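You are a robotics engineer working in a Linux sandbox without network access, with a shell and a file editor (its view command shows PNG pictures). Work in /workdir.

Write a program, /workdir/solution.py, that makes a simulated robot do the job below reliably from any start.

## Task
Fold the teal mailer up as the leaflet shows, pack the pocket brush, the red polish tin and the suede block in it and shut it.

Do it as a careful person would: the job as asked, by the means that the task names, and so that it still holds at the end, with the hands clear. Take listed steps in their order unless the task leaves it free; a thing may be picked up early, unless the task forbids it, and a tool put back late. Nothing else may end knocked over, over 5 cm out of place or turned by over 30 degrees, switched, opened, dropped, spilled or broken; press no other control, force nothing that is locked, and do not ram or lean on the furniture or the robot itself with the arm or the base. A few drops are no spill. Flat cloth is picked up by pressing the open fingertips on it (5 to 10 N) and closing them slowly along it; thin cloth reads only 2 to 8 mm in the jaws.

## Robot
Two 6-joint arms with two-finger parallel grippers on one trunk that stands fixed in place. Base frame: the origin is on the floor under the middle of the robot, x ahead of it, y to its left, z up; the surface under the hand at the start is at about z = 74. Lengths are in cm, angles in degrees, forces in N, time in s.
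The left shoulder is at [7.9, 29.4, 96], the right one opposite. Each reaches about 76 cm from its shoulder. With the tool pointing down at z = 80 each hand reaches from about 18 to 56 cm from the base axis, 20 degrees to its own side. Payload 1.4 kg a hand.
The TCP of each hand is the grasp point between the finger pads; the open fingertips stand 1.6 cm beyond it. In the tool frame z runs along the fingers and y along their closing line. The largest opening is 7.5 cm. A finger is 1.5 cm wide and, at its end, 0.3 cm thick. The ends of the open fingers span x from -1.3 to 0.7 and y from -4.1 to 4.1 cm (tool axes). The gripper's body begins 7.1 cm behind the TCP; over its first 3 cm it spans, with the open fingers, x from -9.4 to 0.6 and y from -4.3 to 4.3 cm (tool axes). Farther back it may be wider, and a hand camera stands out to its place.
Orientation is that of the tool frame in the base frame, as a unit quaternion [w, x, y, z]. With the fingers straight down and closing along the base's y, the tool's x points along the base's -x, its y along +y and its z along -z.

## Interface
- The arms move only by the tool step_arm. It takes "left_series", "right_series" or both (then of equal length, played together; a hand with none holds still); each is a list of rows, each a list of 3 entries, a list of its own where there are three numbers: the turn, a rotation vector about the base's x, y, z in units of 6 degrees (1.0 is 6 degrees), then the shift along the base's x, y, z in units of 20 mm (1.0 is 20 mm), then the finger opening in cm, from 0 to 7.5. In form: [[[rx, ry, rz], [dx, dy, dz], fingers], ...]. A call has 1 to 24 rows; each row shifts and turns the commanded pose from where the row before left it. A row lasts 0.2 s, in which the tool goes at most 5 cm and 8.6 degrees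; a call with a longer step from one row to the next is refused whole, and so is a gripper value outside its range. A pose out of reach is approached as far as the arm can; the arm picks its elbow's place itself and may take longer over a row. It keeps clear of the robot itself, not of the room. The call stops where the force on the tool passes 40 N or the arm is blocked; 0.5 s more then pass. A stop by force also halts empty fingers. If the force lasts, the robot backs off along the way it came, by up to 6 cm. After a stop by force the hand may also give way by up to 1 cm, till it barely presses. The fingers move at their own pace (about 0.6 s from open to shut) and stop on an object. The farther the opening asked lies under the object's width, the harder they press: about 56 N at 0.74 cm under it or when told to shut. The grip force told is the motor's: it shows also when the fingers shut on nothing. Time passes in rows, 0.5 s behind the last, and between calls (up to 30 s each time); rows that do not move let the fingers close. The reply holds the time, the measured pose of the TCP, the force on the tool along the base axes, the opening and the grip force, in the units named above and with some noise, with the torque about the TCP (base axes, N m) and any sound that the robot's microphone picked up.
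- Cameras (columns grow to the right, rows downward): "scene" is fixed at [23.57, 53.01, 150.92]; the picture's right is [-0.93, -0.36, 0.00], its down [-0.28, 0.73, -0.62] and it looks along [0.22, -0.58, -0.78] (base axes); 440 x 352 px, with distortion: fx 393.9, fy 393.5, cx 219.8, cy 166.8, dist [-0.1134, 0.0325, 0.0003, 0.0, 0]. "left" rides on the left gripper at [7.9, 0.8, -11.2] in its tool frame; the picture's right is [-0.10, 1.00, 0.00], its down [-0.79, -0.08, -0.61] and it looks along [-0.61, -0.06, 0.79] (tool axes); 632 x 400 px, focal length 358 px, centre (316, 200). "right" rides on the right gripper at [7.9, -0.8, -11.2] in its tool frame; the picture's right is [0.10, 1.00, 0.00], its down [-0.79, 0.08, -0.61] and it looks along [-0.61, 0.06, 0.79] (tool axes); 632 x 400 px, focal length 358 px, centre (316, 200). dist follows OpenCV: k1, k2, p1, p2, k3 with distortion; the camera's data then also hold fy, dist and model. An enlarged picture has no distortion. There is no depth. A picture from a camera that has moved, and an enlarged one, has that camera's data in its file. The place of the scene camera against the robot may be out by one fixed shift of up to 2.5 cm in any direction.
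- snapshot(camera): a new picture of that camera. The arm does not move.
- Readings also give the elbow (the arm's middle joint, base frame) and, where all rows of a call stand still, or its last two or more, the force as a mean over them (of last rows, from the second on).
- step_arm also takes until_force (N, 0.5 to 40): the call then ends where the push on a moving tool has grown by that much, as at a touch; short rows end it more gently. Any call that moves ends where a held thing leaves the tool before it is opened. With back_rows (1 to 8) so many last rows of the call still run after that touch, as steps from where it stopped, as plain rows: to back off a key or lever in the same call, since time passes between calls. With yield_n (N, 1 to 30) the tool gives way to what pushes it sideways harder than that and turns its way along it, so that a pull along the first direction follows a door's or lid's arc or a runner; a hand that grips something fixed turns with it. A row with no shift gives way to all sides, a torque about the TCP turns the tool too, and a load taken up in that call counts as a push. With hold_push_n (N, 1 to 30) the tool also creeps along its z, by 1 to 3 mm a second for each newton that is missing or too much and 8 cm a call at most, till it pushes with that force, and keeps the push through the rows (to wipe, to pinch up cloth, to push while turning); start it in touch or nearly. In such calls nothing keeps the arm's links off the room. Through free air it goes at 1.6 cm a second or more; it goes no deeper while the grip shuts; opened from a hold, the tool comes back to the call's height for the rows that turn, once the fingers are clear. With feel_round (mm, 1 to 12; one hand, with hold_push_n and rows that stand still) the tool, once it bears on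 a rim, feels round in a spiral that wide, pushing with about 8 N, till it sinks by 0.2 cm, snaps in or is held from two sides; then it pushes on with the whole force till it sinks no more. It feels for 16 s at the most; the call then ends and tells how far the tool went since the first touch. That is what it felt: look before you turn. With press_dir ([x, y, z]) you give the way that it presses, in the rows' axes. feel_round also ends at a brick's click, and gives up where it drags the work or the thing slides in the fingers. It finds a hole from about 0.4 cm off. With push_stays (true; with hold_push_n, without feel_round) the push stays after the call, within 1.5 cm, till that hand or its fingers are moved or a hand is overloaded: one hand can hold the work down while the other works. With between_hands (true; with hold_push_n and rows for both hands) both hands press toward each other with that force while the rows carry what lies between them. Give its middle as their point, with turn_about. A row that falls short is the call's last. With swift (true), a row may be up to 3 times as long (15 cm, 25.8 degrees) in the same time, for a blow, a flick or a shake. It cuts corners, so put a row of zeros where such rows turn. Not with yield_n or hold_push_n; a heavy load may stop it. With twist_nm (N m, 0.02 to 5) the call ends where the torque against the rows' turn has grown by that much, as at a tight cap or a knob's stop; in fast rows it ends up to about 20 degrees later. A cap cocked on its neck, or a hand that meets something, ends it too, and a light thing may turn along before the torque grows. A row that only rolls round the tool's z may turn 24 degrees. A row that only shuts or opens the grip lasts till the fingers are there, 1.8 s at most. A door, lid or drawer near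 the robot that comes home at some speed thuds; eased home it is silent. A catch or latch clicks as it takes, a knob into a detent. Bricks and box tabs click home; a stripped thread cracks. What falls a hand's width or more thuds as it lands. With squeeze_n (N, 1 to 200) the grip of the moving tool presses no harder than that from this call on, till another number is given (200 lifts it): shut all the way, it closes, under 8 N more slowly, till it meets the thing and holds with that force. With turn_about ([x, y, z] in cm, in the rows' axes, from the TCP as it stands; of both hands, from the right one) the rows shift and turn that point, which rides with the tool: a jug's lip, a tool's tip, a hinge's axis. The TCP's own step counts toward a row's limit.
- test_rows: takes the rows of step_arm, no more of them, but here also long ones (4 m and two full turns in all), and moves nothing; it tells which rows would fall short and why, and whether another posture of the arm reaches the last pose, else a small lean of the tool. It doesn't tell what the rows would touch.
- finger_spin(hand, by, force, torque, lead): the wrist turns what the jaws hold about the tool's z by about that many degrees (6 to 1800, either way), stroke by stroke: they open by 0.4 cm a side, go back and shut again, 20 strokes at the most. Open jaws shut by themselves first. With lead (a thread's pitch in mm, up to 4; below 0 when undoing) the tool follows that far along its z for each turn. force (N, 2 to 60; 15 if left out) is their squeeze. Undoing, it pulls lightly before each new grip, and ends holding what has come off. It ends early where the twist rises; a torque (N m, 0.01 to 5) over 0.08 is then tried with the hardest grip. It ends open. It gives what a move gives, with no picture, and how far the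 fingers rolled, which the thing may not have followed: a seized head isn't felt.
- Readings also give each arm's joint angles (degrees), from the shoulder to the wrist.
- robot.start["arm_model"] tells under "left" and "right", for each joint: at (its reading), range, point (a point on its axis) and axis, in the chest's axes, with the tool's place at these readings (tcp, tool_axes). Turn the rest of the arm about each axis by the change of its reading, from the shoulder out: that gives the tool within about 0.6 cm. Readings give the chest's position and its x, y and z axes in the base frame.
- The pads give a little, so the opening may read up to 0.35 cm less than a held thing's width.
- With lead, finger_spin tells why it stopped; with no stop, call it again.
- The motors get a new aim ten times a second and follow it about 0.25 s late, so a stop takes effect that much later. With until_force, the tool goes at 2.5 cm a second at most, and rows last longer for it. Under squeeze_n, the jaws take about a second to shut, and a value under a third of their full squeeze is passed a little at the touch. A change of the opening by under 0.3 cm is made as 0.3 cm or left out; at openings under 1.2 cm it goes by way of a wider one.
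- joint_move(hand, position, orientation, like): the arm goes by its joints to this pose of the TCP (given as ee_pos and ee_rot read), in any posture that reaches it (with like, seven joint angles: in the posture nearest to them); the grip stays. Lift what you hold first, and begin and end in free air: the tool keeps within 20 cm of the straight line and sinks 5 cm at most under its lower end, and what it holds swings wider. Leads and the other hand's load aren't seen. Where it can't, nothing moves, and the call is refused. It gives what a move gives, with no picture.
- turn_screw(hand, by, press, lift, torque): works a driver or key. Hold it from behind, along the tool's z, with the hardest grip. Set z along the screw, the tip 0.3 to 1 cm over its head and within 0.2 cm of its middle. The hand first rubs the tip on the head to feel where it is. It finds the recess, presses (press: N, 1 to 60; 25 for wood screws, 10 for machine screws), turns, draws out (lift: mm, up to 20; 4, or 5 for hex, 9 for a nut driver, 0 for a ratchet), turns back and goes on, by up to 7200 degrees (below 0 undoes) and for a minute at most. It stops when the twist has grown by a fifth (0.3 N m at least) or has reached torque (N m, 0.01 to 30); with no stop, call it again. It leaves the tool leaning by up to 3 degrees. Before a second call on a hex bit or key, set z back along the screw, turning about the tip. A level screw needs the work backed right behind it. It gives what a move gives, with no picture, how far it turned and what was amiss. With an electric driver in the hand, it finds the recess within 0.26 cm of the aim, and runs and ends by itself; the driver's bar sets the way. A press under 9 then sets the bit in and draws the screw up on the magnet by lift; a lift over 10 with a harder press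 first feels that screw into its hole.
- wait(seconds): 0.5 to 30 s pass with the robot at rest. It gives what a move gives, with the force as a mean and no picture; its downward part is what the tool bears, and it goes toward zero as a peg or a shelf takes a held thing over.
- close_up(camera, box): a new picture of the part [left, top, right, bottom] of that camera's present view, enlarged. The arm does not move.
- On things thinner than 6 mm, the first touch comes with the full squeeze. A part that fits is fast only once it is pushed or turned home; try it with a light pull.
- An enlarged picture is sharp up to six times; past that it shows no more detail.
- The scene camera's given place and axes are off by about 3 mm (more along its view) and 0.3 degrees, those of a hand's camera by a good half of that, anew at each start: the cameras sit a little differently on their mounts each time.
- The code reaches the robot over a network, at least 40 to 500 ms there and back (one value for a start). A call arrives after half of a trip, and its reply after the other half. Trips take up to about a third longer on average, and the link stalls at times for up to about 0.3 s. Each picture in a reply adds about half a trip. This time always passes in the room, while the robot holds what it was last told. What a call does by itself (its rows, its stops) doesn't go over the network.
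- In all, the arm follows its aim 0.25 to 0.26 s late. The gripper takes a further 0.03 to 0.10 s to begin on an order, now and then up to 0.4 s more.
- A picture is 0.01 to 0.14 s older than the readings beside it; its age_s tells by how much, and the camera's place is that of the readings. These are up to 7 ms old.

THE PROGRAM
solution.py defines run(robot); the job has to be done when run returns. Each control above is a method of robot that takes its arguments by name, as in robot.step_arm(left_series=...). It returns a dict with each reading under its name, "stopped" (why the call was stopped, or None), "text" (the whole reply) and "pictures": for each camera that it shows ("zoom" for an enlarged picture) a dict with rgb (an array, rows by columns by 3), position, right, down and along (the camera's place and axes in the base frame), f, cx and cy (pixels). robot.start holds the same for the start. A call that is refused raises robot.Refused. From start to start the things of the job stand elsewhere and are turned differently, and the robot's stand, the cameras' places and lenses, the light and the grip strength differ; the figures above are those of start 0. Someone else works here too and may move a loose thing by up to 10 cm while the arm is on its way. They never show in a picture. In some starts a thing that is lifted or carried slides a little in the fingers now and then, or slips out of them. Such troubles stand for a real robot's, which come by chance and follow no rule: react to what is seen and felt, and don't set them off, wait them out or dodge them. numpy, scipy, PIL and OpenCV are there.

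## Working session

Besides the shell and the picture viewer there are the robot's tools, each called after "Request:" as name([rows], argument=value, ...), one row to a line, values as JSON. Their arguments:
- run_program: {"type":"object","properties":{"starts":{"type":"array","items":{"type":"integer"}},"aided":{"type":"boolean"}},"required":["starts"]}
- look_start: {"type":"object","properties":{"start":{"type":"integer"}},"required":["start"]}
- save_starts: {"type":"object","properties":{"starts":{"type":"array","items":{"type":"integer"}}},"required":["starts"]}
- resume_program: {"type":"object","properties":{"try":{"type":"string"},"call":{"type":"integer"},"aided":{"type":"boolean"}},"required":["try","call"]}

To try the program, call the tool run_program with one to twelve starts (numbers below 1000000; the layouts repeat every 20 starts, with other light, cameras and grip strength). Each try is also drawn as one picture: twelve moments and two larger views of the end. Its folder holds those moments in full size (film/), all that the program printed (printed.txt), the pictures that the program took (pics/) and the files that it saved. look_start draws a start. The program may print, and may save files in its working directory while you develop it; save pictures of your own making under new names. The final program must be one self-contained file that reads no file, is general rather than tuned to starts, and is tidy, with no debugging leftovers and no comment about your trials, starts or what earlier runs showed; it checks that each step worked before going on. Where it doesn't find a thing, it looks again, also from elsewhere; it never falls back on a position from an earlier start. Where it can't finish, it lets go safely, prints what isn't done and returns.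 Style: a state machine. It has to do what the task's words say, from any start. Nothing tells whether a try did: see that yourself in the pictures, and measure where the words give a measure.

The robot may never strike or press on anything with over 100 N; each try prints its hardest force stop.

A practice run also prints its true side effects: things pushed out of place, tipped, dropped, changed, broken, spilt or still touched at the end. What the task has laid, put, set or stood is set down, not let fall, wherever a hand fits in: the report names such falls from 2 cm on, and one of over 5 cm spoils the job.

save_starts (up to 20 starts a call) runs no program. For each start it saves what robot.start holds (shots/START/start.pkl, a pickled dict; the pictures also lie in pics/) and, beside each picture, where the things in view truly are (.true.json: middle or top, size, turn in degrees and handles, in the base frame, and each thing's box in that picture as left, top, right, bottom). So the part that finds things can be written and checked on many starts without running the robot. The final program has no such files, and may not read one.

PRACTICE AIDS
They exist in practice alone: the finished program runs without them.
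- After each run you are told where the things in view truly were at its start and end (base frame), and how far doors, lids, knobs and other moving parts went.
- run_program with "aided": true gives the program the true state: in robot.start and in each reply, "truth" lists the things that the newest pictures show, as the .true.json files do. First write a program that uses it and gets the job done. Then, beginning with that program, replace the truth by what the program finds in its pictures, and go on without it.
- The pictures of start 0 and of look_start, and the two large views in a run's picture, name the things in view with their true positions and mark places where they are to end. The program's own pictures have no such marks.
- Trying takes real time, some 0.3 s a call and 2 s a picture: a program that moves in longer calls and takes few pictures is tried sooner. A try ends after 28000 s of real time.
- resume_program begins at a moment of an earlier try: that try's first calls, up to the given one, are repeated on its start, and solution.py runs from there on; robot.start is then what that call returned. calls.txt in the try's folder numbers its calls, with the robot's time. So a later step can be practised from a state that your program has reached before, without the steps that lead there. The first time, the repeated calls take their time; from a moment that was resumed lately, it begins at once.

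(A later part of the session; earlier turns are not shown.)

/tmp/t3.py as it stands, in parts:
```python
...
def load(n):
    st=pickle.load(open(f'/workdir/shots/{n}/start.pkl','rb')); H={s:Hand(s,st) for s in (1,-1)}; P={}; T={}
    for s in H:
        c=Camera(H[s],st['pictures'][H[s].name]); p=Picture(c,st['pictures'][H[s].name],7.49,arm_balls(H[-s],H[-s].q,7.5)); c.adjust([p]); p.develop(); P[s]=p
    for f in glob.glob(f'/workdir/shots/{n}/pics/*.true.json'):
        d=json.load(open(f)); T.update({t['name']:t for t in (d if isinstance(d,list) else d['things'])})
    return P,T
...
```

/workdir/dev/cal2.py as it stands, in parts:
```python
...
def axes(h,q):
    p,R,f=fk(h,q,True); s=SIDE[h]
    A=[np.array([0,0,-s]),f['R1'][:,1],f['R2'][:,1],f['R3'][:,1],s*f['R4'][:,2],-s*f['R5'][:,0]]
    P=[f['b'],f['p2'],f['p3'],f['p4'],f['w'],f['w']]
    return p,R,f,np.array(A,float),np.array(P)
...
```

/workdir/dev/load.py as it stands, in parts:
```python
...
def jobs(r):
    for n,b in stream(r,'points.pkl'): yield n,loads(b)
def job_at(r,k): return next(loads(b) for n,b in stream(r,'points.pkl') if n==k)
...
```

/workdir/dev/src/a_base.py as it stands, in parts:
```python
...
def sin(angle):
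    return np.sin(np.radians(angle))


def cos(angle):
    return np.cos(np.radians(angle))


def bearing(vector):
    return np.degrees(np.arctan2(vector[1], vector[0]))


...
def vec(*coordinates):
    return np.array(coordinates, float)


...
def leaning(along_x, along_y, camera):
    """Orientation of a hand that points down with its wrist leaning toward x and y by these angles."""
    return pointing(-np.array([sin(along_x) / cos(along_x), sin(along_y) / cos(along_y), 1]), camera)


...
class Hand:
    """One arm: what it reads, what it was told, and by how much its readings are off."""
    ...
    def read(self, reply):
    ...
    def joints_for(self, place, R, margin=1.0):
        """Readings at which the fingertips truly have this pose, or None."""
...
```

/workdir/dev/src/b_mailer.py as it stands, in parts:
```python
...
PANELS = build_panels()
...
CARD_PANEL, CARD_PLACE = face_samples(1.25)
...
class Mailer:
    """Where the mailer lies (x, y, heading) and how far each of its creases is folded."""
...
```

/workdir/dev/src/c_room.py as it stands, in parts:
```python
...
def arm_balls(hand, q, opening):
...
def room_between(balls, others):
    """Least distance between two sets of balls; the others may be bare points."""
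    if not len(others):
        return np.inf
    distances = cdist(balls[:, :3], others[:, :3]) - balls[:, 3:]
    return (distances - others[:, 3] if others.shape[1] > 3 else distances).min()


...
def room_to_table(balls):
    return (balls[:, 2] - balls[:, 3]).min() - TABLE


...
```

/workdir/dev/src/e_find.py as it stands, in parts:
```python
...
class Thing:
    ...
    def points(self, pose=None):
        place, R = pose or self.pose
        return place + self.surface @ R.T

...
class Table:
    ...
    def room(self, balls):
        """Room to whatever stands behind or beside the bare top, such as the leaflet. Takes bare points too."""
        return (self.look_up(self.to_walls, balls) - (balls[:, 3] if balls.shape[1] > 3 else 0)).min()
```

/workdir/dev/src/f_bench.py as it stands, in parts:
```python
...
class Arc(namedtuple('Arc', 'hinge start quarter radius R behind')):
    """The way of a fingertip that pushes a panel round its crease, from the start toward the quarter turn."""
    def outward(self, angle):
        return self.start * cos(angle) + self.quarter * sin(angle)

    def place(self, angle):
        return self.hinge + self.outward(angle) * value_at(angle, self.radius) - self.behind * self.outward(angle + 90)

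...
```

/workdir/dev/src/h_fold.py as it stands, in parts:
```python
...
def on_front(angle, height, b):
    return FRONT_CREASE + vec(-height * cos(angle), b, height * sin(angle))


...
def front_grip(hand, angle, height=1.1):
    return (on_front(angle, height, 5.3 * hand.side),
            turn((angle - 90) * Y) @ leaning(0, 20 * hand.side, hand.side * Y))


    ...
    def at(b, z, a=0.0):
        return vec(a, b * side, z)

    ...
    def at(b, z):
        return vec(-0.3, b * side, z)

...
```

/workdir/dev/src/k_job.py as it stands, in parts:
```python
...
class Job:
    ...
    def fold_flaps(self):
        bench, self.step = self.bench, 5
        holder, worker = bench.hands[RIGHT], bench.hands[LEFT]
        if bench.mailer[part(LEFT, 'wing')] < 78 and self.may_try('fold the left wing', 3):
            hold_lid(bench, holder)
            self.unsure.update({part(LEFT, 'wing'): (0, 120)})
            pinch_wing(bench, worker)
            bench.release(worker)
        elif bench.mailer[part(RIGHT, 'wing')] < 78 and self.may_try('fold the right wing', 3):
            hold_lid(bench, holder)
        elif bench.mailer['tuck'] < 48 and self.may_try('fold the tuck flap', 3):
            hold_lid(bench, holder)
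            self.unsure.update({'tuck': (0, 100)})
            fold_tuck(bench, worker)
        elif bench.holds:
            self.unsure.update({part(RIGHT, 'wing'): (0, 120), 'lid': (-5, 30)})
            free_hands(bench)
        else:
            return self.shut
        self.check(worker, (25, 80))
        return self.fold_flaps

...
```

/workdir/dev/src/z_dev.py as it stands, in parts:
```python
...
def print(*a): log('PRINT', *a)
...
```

```bash
cd /workdir; awk '$1>=176 && $1<=240' runs/079_start7/trace.txt | cut -c1-150 | grep -v "/fly |.*| $" | grep -v "check |.*| $" | head -70
```

```text
176   raise_back:21 |l e[0.4 0 -0.3] F[-7 0 -21] g0.0 | B=154 LBE=-25 RBE=-25
177   raise_back:21 |l e[0.5 0.2 -0.8] F[-5 0 -29] g0.0 | B=167 LBE=-58 RBE=-58
178   raise_back:26 |l e[0.1 0 -0.1] F[1 0 2] g0.0 | M[35.7 -3.6 0.1 88 0 ] B=98 LBE=-39 RBE=-39
182  saw raise_walls:7/check [35.3 -3.9 87.4] d[-0.4 -0.3 -0.6] B=100(98) L=9(11) LBE=-37 RBE=-40 m152/0.88 1.1s
182 STATE raise_walls t=330 
183   raise_front:12/home |l e[0.1 0 0 ] F[0 0 -5] g7.5 | 
185   raise_front:17 |r e[0 0 0.3] F[2 0 -2] g2.5 | 
186   raise_front:18 |r e[-0.3 -0.4 0.4] F[5 -1 -3] g2.5 | 
187   raise_front:19 |r e[0.3 0.4 0.2] F[-1 1 -2] g0.1 | M[35.4 -2.9 0.1 86 0 ] F=26 B=93 L=10
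188   raise_front:26 |r e[0.5 0.2 0.4] F[-1 -1 -1] g0.1 | M[35.3 -2.9 0.1 88 0 ] F=88
189   carry:6 |r e[0.6 -0.5 0.4] F[-1 1 0] g0.1 | M[44.2 1 0.1 16 0 ]
190   slip_off:1 |r e[0 0.1 -0.3] F[-4 -3 6] g3.0 | M[44.4 1 0.1 15 0 ] F=47
194  saw raise_walls:15/check [44.2 0.6 14.3] d[-0.2 -0.4 -0.7] F=46(47) m131/0.86 0.3s
194 STATE raise_walls t=360 
194 STATE fold_ears t=360 
197   hold_front:17 |l e[0 0.2 -0.2] F[2 -1 -2] g3.6 | 
198   hold_front:18 |l e[0.3 -0.2 0.2] F[1 -1 -2] g0.1 | M[44.7 0.8 0.1 15 0 ] F=54
199   hold_front:20 |l e[0.3 -0.2 0.3] F[0 0 -4] g0.1 | F=89
200   hold_front:24 |l e[0.3 -0.2 0.4] F[0 0 -2] g0.1 | 
201   carry:6 |l e[0.5 -0.4 0.3] F[-1 0 -1] g0.1 | M[43.8 0.1 0.1 1 0 ]
202   hold_front:26 |l e[0.5 -0.2 0.2] F[0 0 -13] g0.1 | B=89 L=14
203   hold_front:27/look |r e[-0.1 0.2 -0.1] F[-1 -1 5] g7.5 | 
204  saw hold_front:27/look [43.5 0.1 1 ] d[-0.3 0 0 ]  m40/0.80 0.2s
206   push_ear:5 |r e[-0.2 0.2 -0.6] F[0 -2 1] g0.0 | RBE=-26
207   push_ear:6/sweep |r e[-0.6 0.1 -0.7] F[0 -1 2] g0.0 | RBE=23
208   push_ear:6/sweep |r e[-0.2 0.1 -0.5] F[0 1 -0] g0.0 | RBE=58
209   push_ear:6/sweep |r e[-0.2 0 -0.5] F[0 1 -1] g0.0 | RBE=106
210   push_ear:8 |r e[-0.3 0.1 -0.7] F[0 -2 3] g0.0 | RBE=53
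212   push_ear:5 |r e[-0.3 -0.1 -0.7] F[-1 -1 1] g0.0 | 
213   push_ear:6/sweep |r e[-0.5 0.3 -0.5] F[-1 -1 1] g0.0 | RBE=99
214   push_ear:6/sweep |r e[0.1 0 -0.3] F[1 1 -3] g0.0 | RBE=159
215   push_ear:8 |r e[0 0.1 -0.1] F[-5 -4 6] g0.0 | RBE=81
217  saw fold_ears:9/check [43.5 0.2 0.7] d[-0.3 0.1 -0.3] RBE=85(81) m48/0.90 0.2s
217 STATE fold_ears t=414 
219   push_ear:5 |r e[-0.1 0.1 -0.5] F[-2 -4 6] g0.0 | 
220   push_ear:6/sweep |r e[0 0.2 -0.4] F[-1 -1 2] g0.0 | RFE=58
221   push_ear:6/sweep |r e[0 0.2 -0.4] F[-1 0 1] g0.0 | RFE=100
222   push_ear:6/sweep |r e[-0.5 0 -0.5] F[-1 -1 1] g0.0 | RFE=168
223   push_ear:8 |r e[-0.2 0.1 -0.4] F[-1 -3 6] g0.0 | RFE=86
225  saw fold_ears:9/check [43.6 0.1 0.6] d[-0.2 0 -0.4] RFE=91(86) m50/0.89 0.3s
225 STATE fold_ears t=432 
226   slip_off:3 |l e[0.2 0 0.3] F[1 -1 -4] g3.2 | M[44 0.4 0.1 -1 0 ] F=48 L=12
227   free_hands:3/home |l e[0 0 0.2] F[0 0 1] g3.2 | 
228   hold_front:13/look |r e[0 -0.2 -0.2] F[-1 -1 2] g7.5 | 
229  saw hold_front:13/look [43.6 0.3 -1.1] d[-0.4 -0.1 -0.1] F=48 m94/0.83 0.5s
231   hold_front:17 |r e[0 0 -0.5] F[1 0 -3] g3.6 | 
232   hold_front:18 |r e[0.3 0.2 -0.1] F[1 1 -3] g0.1 | M[44 0.6 0.1 -1 0 ] F=54
233   hold_front:20 |r e[0.2 0.4 -0.1] F[-1 -1 -0] g0.1 | M[44.2 0.8 0.2 -1 1 ] F=88 B=86 L=15
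234 NOTE {'the right forearm leant on something, up to 10 N': ''}
234   hold_front:26 |r e[0.2 0.3 -0.3] F[-1 -1 -9] g0.1 | B=82 L=18
235 NOTE {'the right forearm leant on something, up to 9 N': ''}
235   hold_front:27/look |l e[0 0.1 0.2] F[1 -1 -0] g7.4 | 
236  saw hold_front:27/look [43.9 0.3 -2 ] d[-0.4 -0.5 -1 ] T=0(6) m44/0.89 0.0s
237 NOTE {'the right forearm leant on something, up to 9 N': ''}
237   push_ear:4/fly |l e[0.8 -0.2 2 ] F[1 -1 -2] g0.0 | LBE=-37
238 NOTE {'the right forearm leant on something, up to 12 N': ''}
238   push_ear:5 |l e[-0.4 -0.2 -0.5] F[1 0 -1] g0.0 | LBE=-13
239   push_ear:6/sweep |l e[-0.5 -0.1 -0.2] F[0 1 0] g0.0 | LBE=26
240   push_ear:6/sweep |l e[-0.2 -0.1 -0.2] F[0 -2 -1] g0.0 | LBE=58
```

```bash
cd /workdir; cat dev/src/c_room.py; ls runs/079_start7/film; awk '$1>=128 && $1<=190' runs/079_start1/trace.txt | cut -c1-150 | grep -v "/fly |.*| $" | grep -v "check |.*| $" | grep -v MISS| head -50; grep -c "forearm" runs/07[39]*/log.txt
```

```text
# ---------------------------------------------------------------- room between things

STAND_FRONT, STAND_TOP = 17.0, 88.0
# Balls (x, y, z, radius) in the tool frame that fill the gripper with its camera, and one finger.
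GRIPPER_BALLS = np.array([(x, y, -8.5, 2.2) for x in (-7.5, -4.4, -1.3) for y in (-2.5, 0, 2.5)] + [
    (-4.4, 0, -12, 3.1), (-4.4, 0, -15.5, 3.3), (9.0, 0, -12.2, 2.4), (5, 0, -12.6, 1.6), (1, 0, -13, 1.6)])
FINGER_BALLS = np.array([(0, 0.2, 1.0, 0.5), (-0.3, 0.3, -0.2, 0.7), (-1.8, 0.3, -0.6, 0.6), (-0.5, 0.5, -1.8, 0.9),
                         (-3.0, 0.5, -2.0, 0.8), (-0.6, 0.7, -3.5, 1.1), (-4.3, 0.7, -3.5, 1.0),
                         (-0.8, 1.0, -5.3, 1.4), (-4.0, 1.0, -5.3, 1.4), (-7.3, 1.0, -5.9, 1.2)])


def hand_balls(place, R, opening):
    fingers = FINGER_BALLS + [0, opening / 2, 0, 0]
    balls = np.vstack([GRIPPER_BALLS, fingers, fingers * [1, -1, 1, 1]])
    return np.column_stack([place + (balls[:, :3] - FINGERTIP) @ R.T, balls[:, 3]])


def arm_balls(hand, q, opening):
    q_true = q + hand.errors[:6]
    elbow, forearm, wrist, *_ = arm_chain(hand.side, q_true)
    R = turn(-hand.side * q_true[0] * Z) @ turn((q_true[1] + q_true[2] - 90) * Y)
    motor = R @ turn(q_true[3] * Y) @ Z
    links = [(*(wrist + out * motor), 3.7) for out in (0, 3.5, 6.5)]
    links += [(*((wrist + forearm) / 2 + 2 * motor), 4.0), (*elbow, 5.0)]
    links += [(*(forearm - back * R @ X), 4.0) for back in (0, 5, 10, 15, 20)]
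    return np.vstack([hand_balls(*hand.pose_at(q), opening), links])


def room_between(balls, others):
    """Least distance between two sets of balls; the others may be bare points."""
    if not len(others):
        return np.inf
    distances = cdist(balls[:, :3], others[:, :3]) - balls[:, 3:]
    return (distances - others[:, 3] if others.shape[1] > 3 else distances).min()


def room_to_stand(balls):
    beyond = np.maximum(balls[:, [0, 2]] - [STAND_FRONT, STAND_TOP], 0)
    return (np.linalg.norm(beyond, axis=1) - balls[:, 3]).min()


def room_to_table(balls):
    return (balls[:, 2] - balls[:, 3]).min() - TABLE


def joint_room(q):
    """How far, in degrees, the arm is from a joint's end or from being stretched out."""
    return min((q - JOINT_LOW).min(), (JOINT_HIGH - q).min(), (q[2] - 22) / 2.5)
00_0s.png
01_39s.png
02_65s.png
03_100s.png
04_127s.png
05_184s.png
06_233s.png
07_322s.png
08_402s.png
09_557s.png
10_654s.png
11_734s.png
128   press_down:6 |r e[0.4 0.2 -0.3] F[-3 1 -15] g0.0 | 
130   loosen_back:8 |l e[0.1 -0.2 0.3] F[2 1 -1] g0.0 | 
131   loosen_back:9 |l e[-0.1 0.2 0.3] F[3 0 -2] g0.0 | 
132   loosen_back:11/sweep |l e[0 0 0.1] F[2 0 0] g0.0 | M[35.7 3.4 1 -89 10 ] F=19 B=10
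133   loosen_back:11/sweep |l e[0.1 0 0 ] F[0 -1 0] g0.0 | M[35.7 3.1 2.1 -89 24 ] B=24
134   loosen_back:11/sweep |l e[0.2 0.1 0 ] F[1 0 0] g0.0 | M[35.7 2.2 3.3 -89 42 ] B=42
135   loosen_back:12 |l e[0.1 0.1 0.1] F[-2 0 2] g0.0 | M[35.7 3.3 1.4 -89 15 ] F=13 B=16
136   lift_off:1/back_off |r e[-0.1 -0.1 0.1] F[2 0 4] g0.0 | 
138   hold_floor:10 |l e[0.1 -0.1 0 ] F[-1 1 1] g0.0 | M[35.7 3.6 0.2 -89 2 ]
139   hold_floor:11 |l e[-0.1 -0.2 -0.4] F[-1 1 -8] g0.0 | M[35.7 3.6 0.1 -89 0 ]
143  saw loosen_creases:14/check [35.6 3.3 271.5] d[-0.1 -0.3 0.5] F=12(13) B=15(15) m160/0.95 0.3s
143 STATE loosen_creases t=262 
143 STATE raise_walls t=262 
145   raise_back:10 |r e[0 0 -0.1] F[-2 1 -1] g0.0 | 
146   raise_back:16/sweep |r e[0 -0.1 0 ] F[-1 0 0] g0.0 | B=28 L=5
147   raise_back:16/sweep |r e[0 0 -0.1] F[-2 0 -0] g0.0 | B=42 L=10 T=2
148   raise_back:16/sweep |r e[-0.5 0 0.9] F[-2 1 -4] g0.0 | B=38 L=59
149   raise_back:16/sweep |r e[-0.2 0 0.4] F[-2 1 -2] g0.0 | B=66
150   raise_back:16/sweep |r e[-0.3 0 0.4] F[-3 1 -3] g0.0 | B=57 L=124
151   raise_back:16/sweep |r e[-0.2 0.1 0.2] F[-3 1 -3] g0.0 | B=48 L=139 T=-2
152   raise_back:17 |r e[-0.2 0 -0.2] F[-2 0 -3] g0.0 | B=45 L=143 T=-5
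153   slide_out:1 |l e[0.1 0 0.1] F[-3 0 1] g0.0 | T=-1
154   raise_back:21 |r e[0 0 -0.8] F[-3 0 -10] g0.0 | M[35.7 3.4 0.1 -89 0 ] F=10 B=50 L=148 T=-9 LW=-6 RW=-5
155   raise_back:21 |r e[0.2 0 -0.5] F[-5 1 -18] g0.0 | 
156   raise_back:21 |r e[0.7 -0.2 -0.5] F[-6 1 -26] g0.0 | B=48 L=150 LW=-8 RW=-8
157   raise_back:26 |r e[0.1 0 -0.1] F[2 0 2] g0.0 | M[35.5 -2.6 0.1 -84 0 ] B=29 L=93 T=-1 LW=-1 RW=-1
163 SETBACK the mailer does not look as it should ['raise_walls', 'check', 'look']
163 STATE raise_walls t=304 upset
164   clear_hands:11 |l e[0 0.2 0.2] F[-2 -1 1] g1.0 | 
165   clear_hands:12/back_off |l e[0.1 0 0 ] F[-2 -1 1] g1.0 | 
166   clear_hands:14/home |l e[0.1 0 0.2] F[0 0 3] g1.0 | 
167   clear_hands:14/home |r e[0 -0.1 -0.2] F[0 0 1] g7.5 | 
171  saw recover:7/check [35.4 -2.9 276.6] d[-0.1 -0.3 0.6] B=27(29) L=-7(92) LBE=-2(0) RBE=1(0) m167/0.73 3.0s
173   hold_floor:10 |l e[0.2 0 -0.2] F[-2 0 2] g0.0 | 
174   hold_floor:11 |l e[0.1 -0.1 -0.4] F[-2 0 -8] g0.0 | 
176   raise_back:10 |r e[-0.1 -0.1 -0.1] F[-1 0 -0] g0.0 | 
177   raise_back:16/sweep |r e[-0.1 -0.1 0 ] F[-1 0 1] g0.0 | 
178   raise_back:16/sweep |r e[-0.2 0 0.1] F[-1 1 -1] g0.0 | 
179   raise_back:16/sweep |r e[-0.1 0 0.2] F[-2 0 -0] g0.0 | 
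180   raise_back:16/sweep |r e[-0.2 -0.1 0.2] F[-1 0 -2] g0.0 | L=102
181   raise_back:16/sweep |r e[-0.4 -0.2 0.1] F[-1 0 -2] g0.0 | L=137
182   raise_back:16/sweep |r e[-0.1 -0.3 -0.1] F[-2 1 -2] g0.0 | B=41 L=144
183   raise_back:17 |r e[-0.1 -0.3 -0.3] F[-2 0 -3] g0.0 | T=-4
184   slide_out:1 |l e[0 0.1 -0.2] F[-3 -1 2] g0.0 | T=-1
185   raise_back:21 |r e[0.3 -0.3 -0.8] F[-4 0 -11] g0.0 | B=48 L=150 T=-11 LW=-6 RW=-7
186   raise_back:21 |r e[0.5 -0.3 -0.4] F[-6 1 -19] g0.0 | LW=-11 RW=-8
187   raise_back:21 |r e[0.9 -0.5 -0.4] F[-7 2 -28] g0.0 | B=47 L=152 LW=-15 RW=-11
188   raise_back:26 |r e[-0.2 0 0 ] F[3 -1 2] g0.0 | M[36.5 -10 0.1 -80 0 ] B=30 L=97 T=-1 LW=-4 RW=-1
189   raise_walls:7/check |r e[0 0 0] F[1 0 0] g7.5 | L=94
runs/073_start0/log.txt:2
runs/073_start17/log.txt:0
runs/073_start4/log.txt:0
runs/073_start5/log.txt:0
runs/079_start1/log.txt:0
runs/079_start2/log.txt:0
runs/079_start3/log.txt:0
runs/079_start6/log.txt:3
runs/079_start7/log.txt:7
runs/079_start8/log.txt:0
```

```bash
cd /workdir; grep -B2 -A1 "forearm" runs/079_start6/trace.txt | cut -c1-160; awk '$1>=203 && $1<=212' runs/079_start6/trace.txt | cut -c1-160; for d in runs/079_start* runs/073_start*; do echo -n "$d: "; grep -E "raise_back|loosen_back" $d/trace.txt | grep -oE " (B|L)=[-0-9]+" | head -19| tr -d '\n'; echo; done
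```

```text
208  saw hold_front:27/look [43.1 0.1 359.5] d[-0.2 0.1 0.5]  m48/0.95 0.0s
209   push_ear:4/fly |l e[0.7 0.6 0.9] F[0 -3 -2] g0.0 | 
210 NOTE {'the left forearm leant on something, up to 16 N': ''}
210 STOP stopped in row 2 (left hand): the arm was blocked; the commanded pose is now the measured one
--
330 STATE lock_side_walls t=671 
331   straddle_wall:8/fly |r e[-0.2 -0.1 0 ] F[0 0 1] g6.5 | 
332 NOTE {'the right forearm leant on something, up to 5 N': ''}
332   straddle_wall:9 |r e[0.1 0 0.5] F[0 0 1] g4.2 | RO=87 RT=52 RI=85 RBE=89
--
342 STATE lock_side_walls t=702 
343   straddle_wall:8/fly |r e[-0.2 0 0 ] F[0 0 0] g6.5 | 
344 NOTE {'the right forearm leant on something, up to 4 N': ''}
344   straddle_wall:9 |r e[0.1 0.1 0.6] F[0 0 0] g4.1 | RO=89 RT=52 RI=83 RFE=89 RBE=89
203   hold_front:20 |r e[0.3 0.2 0.3] F[-1 0 -3] g0.1 | F=89
204   hold_front:24 |r e[0.4 0.3 0.3] F[0 0 -1] g0.1 | 
205   carry:6 |r e[0.1 0.7 0.3] F[0 -1 -0] g0.1 | M[43.4 0 0.2 -1 1 ]
206   hold_front:26 |r e[0.2 0.5 0.1] F[0 0 -13] g0.1 | 
207   hold_front:27/look |l e[-0.2 -0.1 0 ] F[0 0 3] g7.5 | 
208  saw hold_front:27/look [43.1 0.1 359.5] d[-0.2 0.1 0.5]  m48/0.95 0.0s
209   push_ear:4/fly |l e[0.7 0.6 0.9] F[0 -3 -2] g0.0 | 
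210 NOTE {'the left forearm leant on something, up to 16 N': ''}
210 STOP stopped in row 2 (left hand): the arm was blocked; the commanded pose is now the measured one
210   push_ear:5 |l e[0 0 0] F[0 0 0] g0.0 | 
210 SETBACK stopped in row 2 (left hand): the arm was blocked; the commanded pose is now the measured one ['fold_ears', 'fold_ear', 'push_ear', 'go', 'move', 'p
210 STATE fold_ears t=393 upset
211   clear_hands:11 |l e[-0.1 0 0 ] F[0 0 -0] g1.0 | 
212   clear_hands:12/back_off |l e[0 0.2 -0.1] F[0 0 0] g1.0 | 
runs/079_start1:  B=10 B=24 B=42 B=16 B=28 L=5 B=42 L=10 B=38 L=59 B=66 B=57 L=124 B=48 L=139 B=45 L=143 B=50 L=148
runs/079_start2:  B=10 B=23 B=40 B=15 B=27 L=5 B=40 L=10 B=68 B=91 L=6 B=112 L=2 B=138 B=148 B=154 B=167 B=97
runs/079_start3:  B=10 B=24 B=39 B=14 B=27 L=5 B=41 L=10 B=68 B=92 L=6 B=114 L=2 B=139 B=149 B=155 B=168 B=97
runs/079_start6:  B=10 B=23 B=42 B=15 B=27 L=5 B=41 L=9 B=70 B=91 L=6 B=112 L=2 B=138 B=148 B=154 B=167 B=96
runs/079_start7:  B=10 B=23 B=42 B=16 B=27 L=4 B=42 L=10 B=58 L=26 B=85 L=20 B=113 L=12 B=136 B=148 B=154 B=167 B=98
runs/079_start8:  B=9 B=22 B=41 B=15 B=28 L=5 B=39 L=9 B=68 L=12 B=91 L=9 B=111 L=4 B=138 B=148 B=154 B=168 B=96
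runs/073_start0:  B=10 B=22 B=42 B=15 B=27 L=5 B=41 L=10 B=69 B=90 L=6 B=112 L=2 B=138 B=148 B=154 B=168 B=95
runs/073_start17:  B=10 B=24 B=41 B=15 B=27 L=5 B=39 L=9 B=67 L=12 B=90 L=8 B=111 L=4 B=138 B=148 B=154 B=168 B=97
runs/073_start4:  B=11 B=24 B=43 B=16 B=28 L=5 B=41 L=9 B=66 L=16 B=90 L=12 B=117 L=7 B=137 B=148 B=154 B=166 B=96
runs/073_start5:  B=11 B=25 B=44 B=16 B=28 L=4 B=42 L=9 B=69 B=91 L=6 B=112 L=2 B=137 B=148 B=153 B=165 B=94
```

```bash
cd /workdir; cat > /tmp/t.py <<'E'
exec(open('/workdir/dev/lib.py').read())
import pickle
st=pickle.load(open('/workdir/shots/0/start.pkl','rb'))
for side in (1,-1):
  h=Hand(side,st)
  for lean in (20,26,32):
    for slope in (0,6,12):
        m=Mailer({'x':43,'y':0,'heading':0,'back':90,'lid':slope,'front':90})
        p,R=on_front(90,1.1,5.3*side),leaning(0,lean*side,side*Y)
        q=h.joints_for(m.at(p),m.axes@R)
        b=arm_balls(h,q,0); pts=m.points(); pts=pts[pts[:,2]>84]
        d=cdist(b[:,:3],pts)-b[:,3:]
        i=d.min(1).argmin()
        if side==1: print(side,lean,slope,np.round(q),'room %.1f'%d.min(),'ball',i-len(b),np.round(b[i]-[43,0,74,0],1))
E
python3 /tmp/t.py
```

```text
1 20 0 [ 35.  38. 105.  26.  74. -53.] room 1.2 ball -8 [ 0.4  3.7 21.2  3.7]
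1 20 6 [ 35.  38. 105.  26.  74. -53.] room -0.1 ball -8 [ 0.4  3.7 21.2  3.7]
1 20 12 [ 35.  38. 105.  26.  74. -53.] room -1.0 ball -8 [ 0.4  3.7 21.2  3.7]
1 26 0 [ 33.  36. 109.  20.  68. -54.] room 1.2 ball -8 [ 0.4  5.9 21.2  3.7]
1 26 6 [ 33.  36. 109.  20.  68. -54.] room -0.0 ball -8 [ 0.4  5.9 21.2  3.7]
1 26 12 [ 33.  36. 109.  20.  68. -54.] room -0.9 ball -8 [ 0.4  5.9 21.2  3.7]
1 32 0 [ 30.  35. 114.  14.  63. -55.] room 1.6 ball -8 [ 0.5  8.1 20.9  3.7]
1 32 6 [ 30.  35. 114.  14.  63. -55.] room 0.5 ball -8 [ 0.5  8.1 20.9  3.7]
1 32 12 [ 30.  35. 114.  14.  63. -55.] room -0.2 ball -8 [ 0.5  8.1 20.9  3.7]
```

```bash
cd /workdir; grep -n "class Table" -A52 dev/src/e_find.py; ls runs/079_start6/film; cat dev/load.py | head -30
```

```text
191:class Table:
192-    """Where the table's top is known to be bare but for loose things, in cells of a centimetre."""
193-
194-    CORNER, CELLS = np.array([0, -80]), (100, 160)
195-
196-    def __init__(self, pictures, mailer):
197-        cells = np.dstack([*(np.indices(self.CELLS) + self.CORNER[:, None, None]), np.full(self.CELLS, TABLE)])
198-        wood, seen = np.zeros((2, *self.CELLS))
199-        for picture in pictures:
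200-            pixels, ahead = picture.pixels(cells), (cells - picture.eye) @ picture.axes[:, 2] > 5
201-            wood += sampled(picture.wood, pixels) & ahead
202-            seen += sampled(~picture.hidden, pixels) & ahead
203-        bare = np.uint8(wood > 0.35 * seen)
204-        for outline in mailer.outlines():
205-            fill(bare, (outline[:, :2] - self.CORNER)[:, ::-1])
206-        bare = ~grown(~grown(cv2.medianBlur(bare, 3), 5), 5)
207-        walls = np.where(abs(cells[..., 1]) < 43, ~bare & (cells[..., 0] > 50), distance_transform_edt(~bare) > 10)
208-        self.to_edge = distance_transform_edt(bare) - 0.5
209-        self.to_walls = distance_transform_edt(~walls) - distance_transform_edt(walls)
210-
211-    def look_up(self, distances, points):
212-        return map_coordinates(distances, (points[:, :2] - self.CORNER).T, order=1, mode='nearest')
213-
214-    def margin(self, points):
215-        """How far the points lie within the bare top."""
216-        return self.look_up(self.to_edge, points).min()
217-
218-    def room(self, balls):
219-        """Room to whatever stands behind or beside the bare top, such as the leaflet. Takes bare points too."""
220-        return (self.look_up(self.to_walls, balls) - (balls[:, 3] if balls.shape[1] > 3 else 0)).min()
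00_0s.png
01_39s.png
02_70s.png
03_107s.png
04_134s.png
05_194s.png
06_248s.png
07_346s.png
08_430s.png
09_592s.png
10_696s.png
11_778s.png
import os,sys
os.makedirs('/tmp/dry',exist_ok=True); os.chdir('/tmp/dry'); RESUMED=None; RES0=0
exec(open('/workdir/dev/lib.py').read()); exec(compile(open('/workdir/dev/src/z_dev.py').read(),'z_dev','exec'))
import builtins; print=builtins.print; np.set_printoptions(precision=2,suppress=True,linewidth=170)
for _k,_v in _ORIG.items(): _G[_k]=_v
def rundir(r): return glob.glob('/workdir/runs/%s*'%r)[0]
def stream(r,name):
    f=open(rundir(r)+'/'+name,'rb')
    while 1:
        try: yield pickle.load(f)
        except EOFError: return
def jobs(r):
    for n,b in stream(r,'points.pkl'): yield n,loads(b)
def job_at(r,k): return next(loads(b) for n,b in stream(r,'points.pkl') if n==k)
def resumed(r): return int(next(stream(r,'points.pkl'))[0]>0 and not glob.glob(rundir(r)+'/pics/000_*'))
def pic(r,t):
    n,cam,q,gap,arm=t; p=Picture.__new__(Picture); p.n=n; p.camera,p.q,p.gap,p.other_arm=cam,q,gap,arm
    p.rgb=cv2.imread(sorted((f for f in glob.glob(rundir(r)+'/pics/*.png') if '/000_' not in f),key=lambda f:int(os.path.basename(f).split('_')[0]))[n+resumed(r)])[...,::-1].copy(); p.develop(); return p
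OFFS={}
def seen(r):
    for b in stream(r,'seen.pkl'): yield loads(b)
```

```bash
cd /workdir; cat > /tmp/t.py <<'E'
exec(open('/workdir/dev/load.py').read())
for r in ('079_start6','079_start7','079_start1','079_start2','079_start3','079_start8'):
    js=[j for n,j in jobs(r)]; b=js[3].bench
    w=b.table.to_walls
    print(r,[int(np.argmax(w[40:,80+y]<0))+40 for y in range(-40,41,8)])
b=job_at('079_start6',[n for n,j in jobs('079_start6') if n<210][-1]).bench
m=Mailer({'x':43.2,'y':0,'heading':0,'back':91,'lid':2,'front':90})
for side in (1,-1):
    h=b.hands[side]; o=b.hands[-side]
    inward=-X; R=leaning(0,55*side,-X)
    arc=Arc(vec(0, 7.84 * side, 1.6) - 4.85 * inward, side * Y, inward, 3.3, R, 0.4)
    behind = arc.place(-70) - 1.5 * arc.outward(20) - 1.5 * inward
    qo=o.joints_for(m.at(front_grip(o,90)[0]),front_grip(o,90)[1])
    for p in (behind + 5 * side * Y + 3 * Z,behind):
        q=h.joints_for(m.at(p),R); B=arm_balls(h,q,0)
        print(side,q,'x max %.1f'%(B[:,0]+B[:,3]).max(),B[(B[:,0]+B[:,3]).argmax()],'table %.1f'%room_to_table(B[-10:]),'other %.1f'%room_between(B,arm_balls(o,qo,0)),'walls %.1f'%b.table.room(B))
E
python3 /tmp/t.py; grep -l . shots/6/*.json shots/6/pics/*.true.json 2>/dev/null | head -3
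```

```text
079_start6 [82, 82, 78, 64, 60, 60, 60, 60, 60, 71, 81]
079_start7 [87, 87, 79, 68, 58, 57, 57, 57, 58, 60, 80]
079_start1 [40, 88, 77, 76, 76, 76, 76, 77, 85, 97, 40]
079_start2 [79, 66, 64, 64, 64, 64, 66, 84, 88, 88, 88]
079_start3 [83, 77, 65, 65, 65, 64, 64, 70, 84, 88, 88]
079_start8 [92, 92, 91, 76, 70, 70, 71, 71, 71, 74, 85]
1 [ 3.38 73.35 47.78 54.07 34.63  9.9 ] x max 67.9 [64.21 26.78 89.11  3.7 ] table 11.0 other 17.9 walls -6.8
1 [ 8.88 75.5  50.82 41.09 35.37 19.41] x max 67.7 [63.99 21.15 87.02  3.7 ] table 8.0 other 16.2 walls -8.7
-1 [ 3.59 72.64 49.43 54.13 37.75  7.65] x max 67.7 [ 63.95 -26.71  88.96   3.7 ] table 10.8 other 17.9 walls 2.2
-1 [ 9.13 74.83 52.38 41.07 38.51 17.29] x max 67.4 [ 63.72 -21.07  86.91   3.7 ] table 7.9 other 16.2 walls -1.4
shots/6/pics/000_left.true.json
shots/6/pics/000_right.true.json
shots/6/pics/000_scene.true.json
```

View /workdir/runs/079_start6/film/08_430s.png

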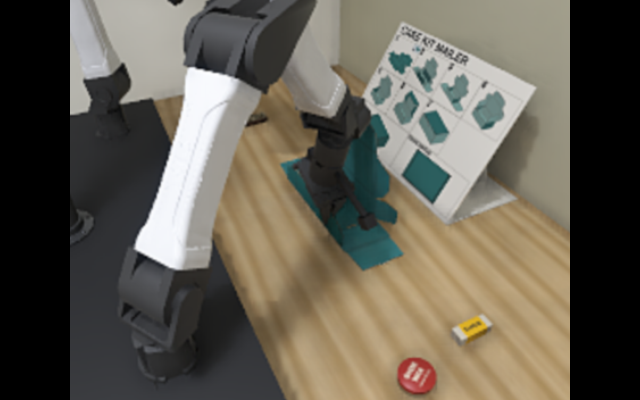

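```bash
cd /workdir; python3 -c "
import cv2
a=cv2.imread('shots/7/pics/000_scene.png'); cv2.imwrite('view/a.png',cv2.resize(a,None,fx=2,fy=2,interpolation=cv2.INTER_CUBIC))"; cat shots/7/pics/000_scene.json | tr -d ' \n'; grep -o '"name": "[a-z ]*"' shots/7/pics/000_scene.true.json | sort -u | grep -v teal
```

```text
{"position":[-37.27,-75.04,212.66],"right":[0.7569,-0.6536,0.0],"down":[-0.473,-0.5477,-0.6902],"along":[0.4511,0.5224,-0.7236],"f":441.2,"cx":219.8,"cy":166.8,"fy":440.7,"dist":[-0.1134,0.0325,0.0003,0.0,0],"model":"radial","age_s":0.069}"name": "pocket brush"
"name": "red polish tin"
"name": "suede block"
```

View /workdir/view/a.png

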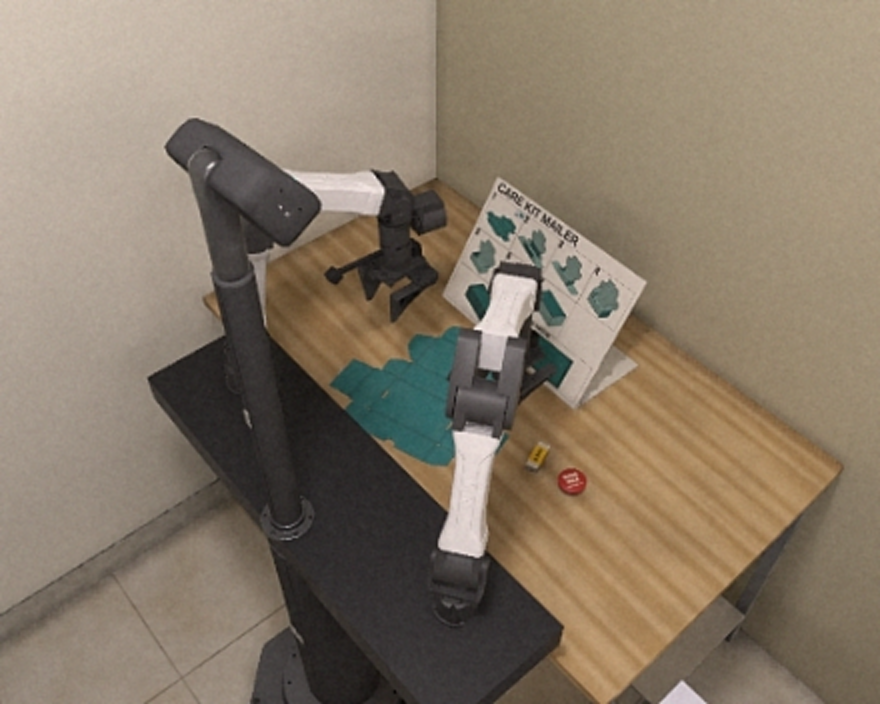

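```bash
cd /workdir; cat > /tmp/t.py <<'E'
exec(open('/workdir/dev/lib.py').read())
import json,pickle
np.set_printoptions(precision=1,suppress=True,linewidth=170)
c=json.load(open('shots/7/pics/000_scene.json')); K=np.array([[c['f'],0,c['cx']],[0,c['fy'],c['cy']],[0,0,1]]); A=np.array([c['right'],c['down'],c['along']]).T; o=np.array(c['position'])
def ray(u,v):
    x,y=cv2.undistortPoints(np.array([[[u/2-.25,v/2-.25]]]),K,np.array(c['dist'],float))[0,0]; return A@[x,y,1]
for f,t in (((578,406),(646,281)),((444,296),(498,179))):
    d=ray(*f); p=o+d*(74-o[2])/d[2]; e=ray(*t); q=o+e*(p[1]-o[1])/e[1]; print(p,q,bearing((q-p)[[2,0]]))
st=pickle.load(open('/workdir/shots/0/start.pkl','rb'))
def test(Rf,dd=1.5,first=-70):
  for side in (1,-1):
    h=Hand(side,st); o=[]
    m=Mailer({'x':43.5,'y':0,'heading':0,'back':88,'lid':0,'front':90})
    names=list(PANELS); sel=np.isin(CARD_PANEL,[names.index(n) for n in ('lid','tuck','left wing','right wing')])
    pts=m.points()[sel]; pw=m.points()[CARD_PANEL==names.index('back')]
    arc=Arc(vec(0, 7.84 * side, 1.6) + 4.85 * X, side * Y, -X, 3.3, None, 0.4)
    behind = arc.place(first) - 1.5 * arc.outward(first+90) + dd*X
    for a,p in [(first,behind + 5 * side * Y + 3 * Z),(first,behind)]+[(a,arc.place(a)) for a in (first,-45,-20,0,25,50,105)]:
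        q=h.joints_for(m.at(p),Rf(a,side)); B=arm_balls(h,q,0)
        foot=(B[:,0]+B[:,3]/cos(20)-(B[:,2]-74)*sin(20)/cos(20)).max()
        o.append('%d:f%.0f l%.1f w%.1f'%(a,foot,room_between(B,pts),room_between(B,pw)))
    if side==1: print(' | '.join(o))
test(lambda a,s:leaning(0,55*s,-X))
for ax,ay in ((-15,40),(-20,45),(-25,45),(-30,50)):
    print(ax,ay); test(lambda a,s:leaning(np.interp(a,[-20,30],[ax,0]),s*np.interp(a,[-60,0],[ay,55]),-X),dd=.7)
E
python3 /tmp/t.py
```

```text
[57.1 -8.4 74. ] [71.8 -8.4 99.6] 29.71637685350038
[57.6 33.5 74. ] [72.9 33.5 99.3] 31.07791049164466
-70:f63 l5.5 w6.5 | -70:f63 l4.5 w4.7 | -70:f61 l3.5 w2.9 | -45:f61 l4.0 w3.0 | -20:f60 l4.0 w3.1 | 0:f59 l3.9 w3.2 | 25:f57 l3.9 w3.2 | 50:f56 l3.5 w3.2 | 105:f55 l0.5 w1.4
-15 40
-70:f56 l3.9 w5.7 | -70:f57 l1.1 w3.4 | -70:f56 l0.4 w2.7 | -45:f56 l1.7 w2.9 | -20:f55 l3.2 w3.1 | 0:f57 l3.9 w3.2 | 25:f57 l3.9 w3.2 | 50:f56 l3.5 w3.2 | 105:f55 l0.5 w1.4
-20 45
-70:f56 l4.1 w5.7 | -70:f57 l0.8 w3.3 | -70:f56 l0.7 w2.7 | -45:f55 l2.0 w2.9 | -20:f55 l3.4 w3.0 | 0:f56 l3.9 w3.2 | 25:f57 l3.9 w3.2 | 50:f56 l3.5 w3.2 | 105:f55 l0.5 w1.4
-25 45
-70:f55 l3.8 w5.7 | -70:f56 l0.2 w3.1 | -70:f55 l0.3 w2.7 | -45:f55 l1.8 w2.8 | -20:f54 l3.3 w3.0 | 0:f55 l3.9 w3.2 | 25:f57 l3.9 w3.2 | 50:f56 l3.5 w3.2 | 105:f55 l0.5 w1.4
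-30 50
-70:f55 l4.0 w5.7 | -70:f56 l0.2 w3.0 | -70:f55 l0.8 w2.6 | -45:f54 l2.3 w2.8 | -20:f54 l3.6 w3.0 | 0:f54 l3.9 w3.2 | 25:f57 l3.9 w3.2 | 50:f56 l3.5 w3.2 | 105:f55 l0.5 w1.4
```

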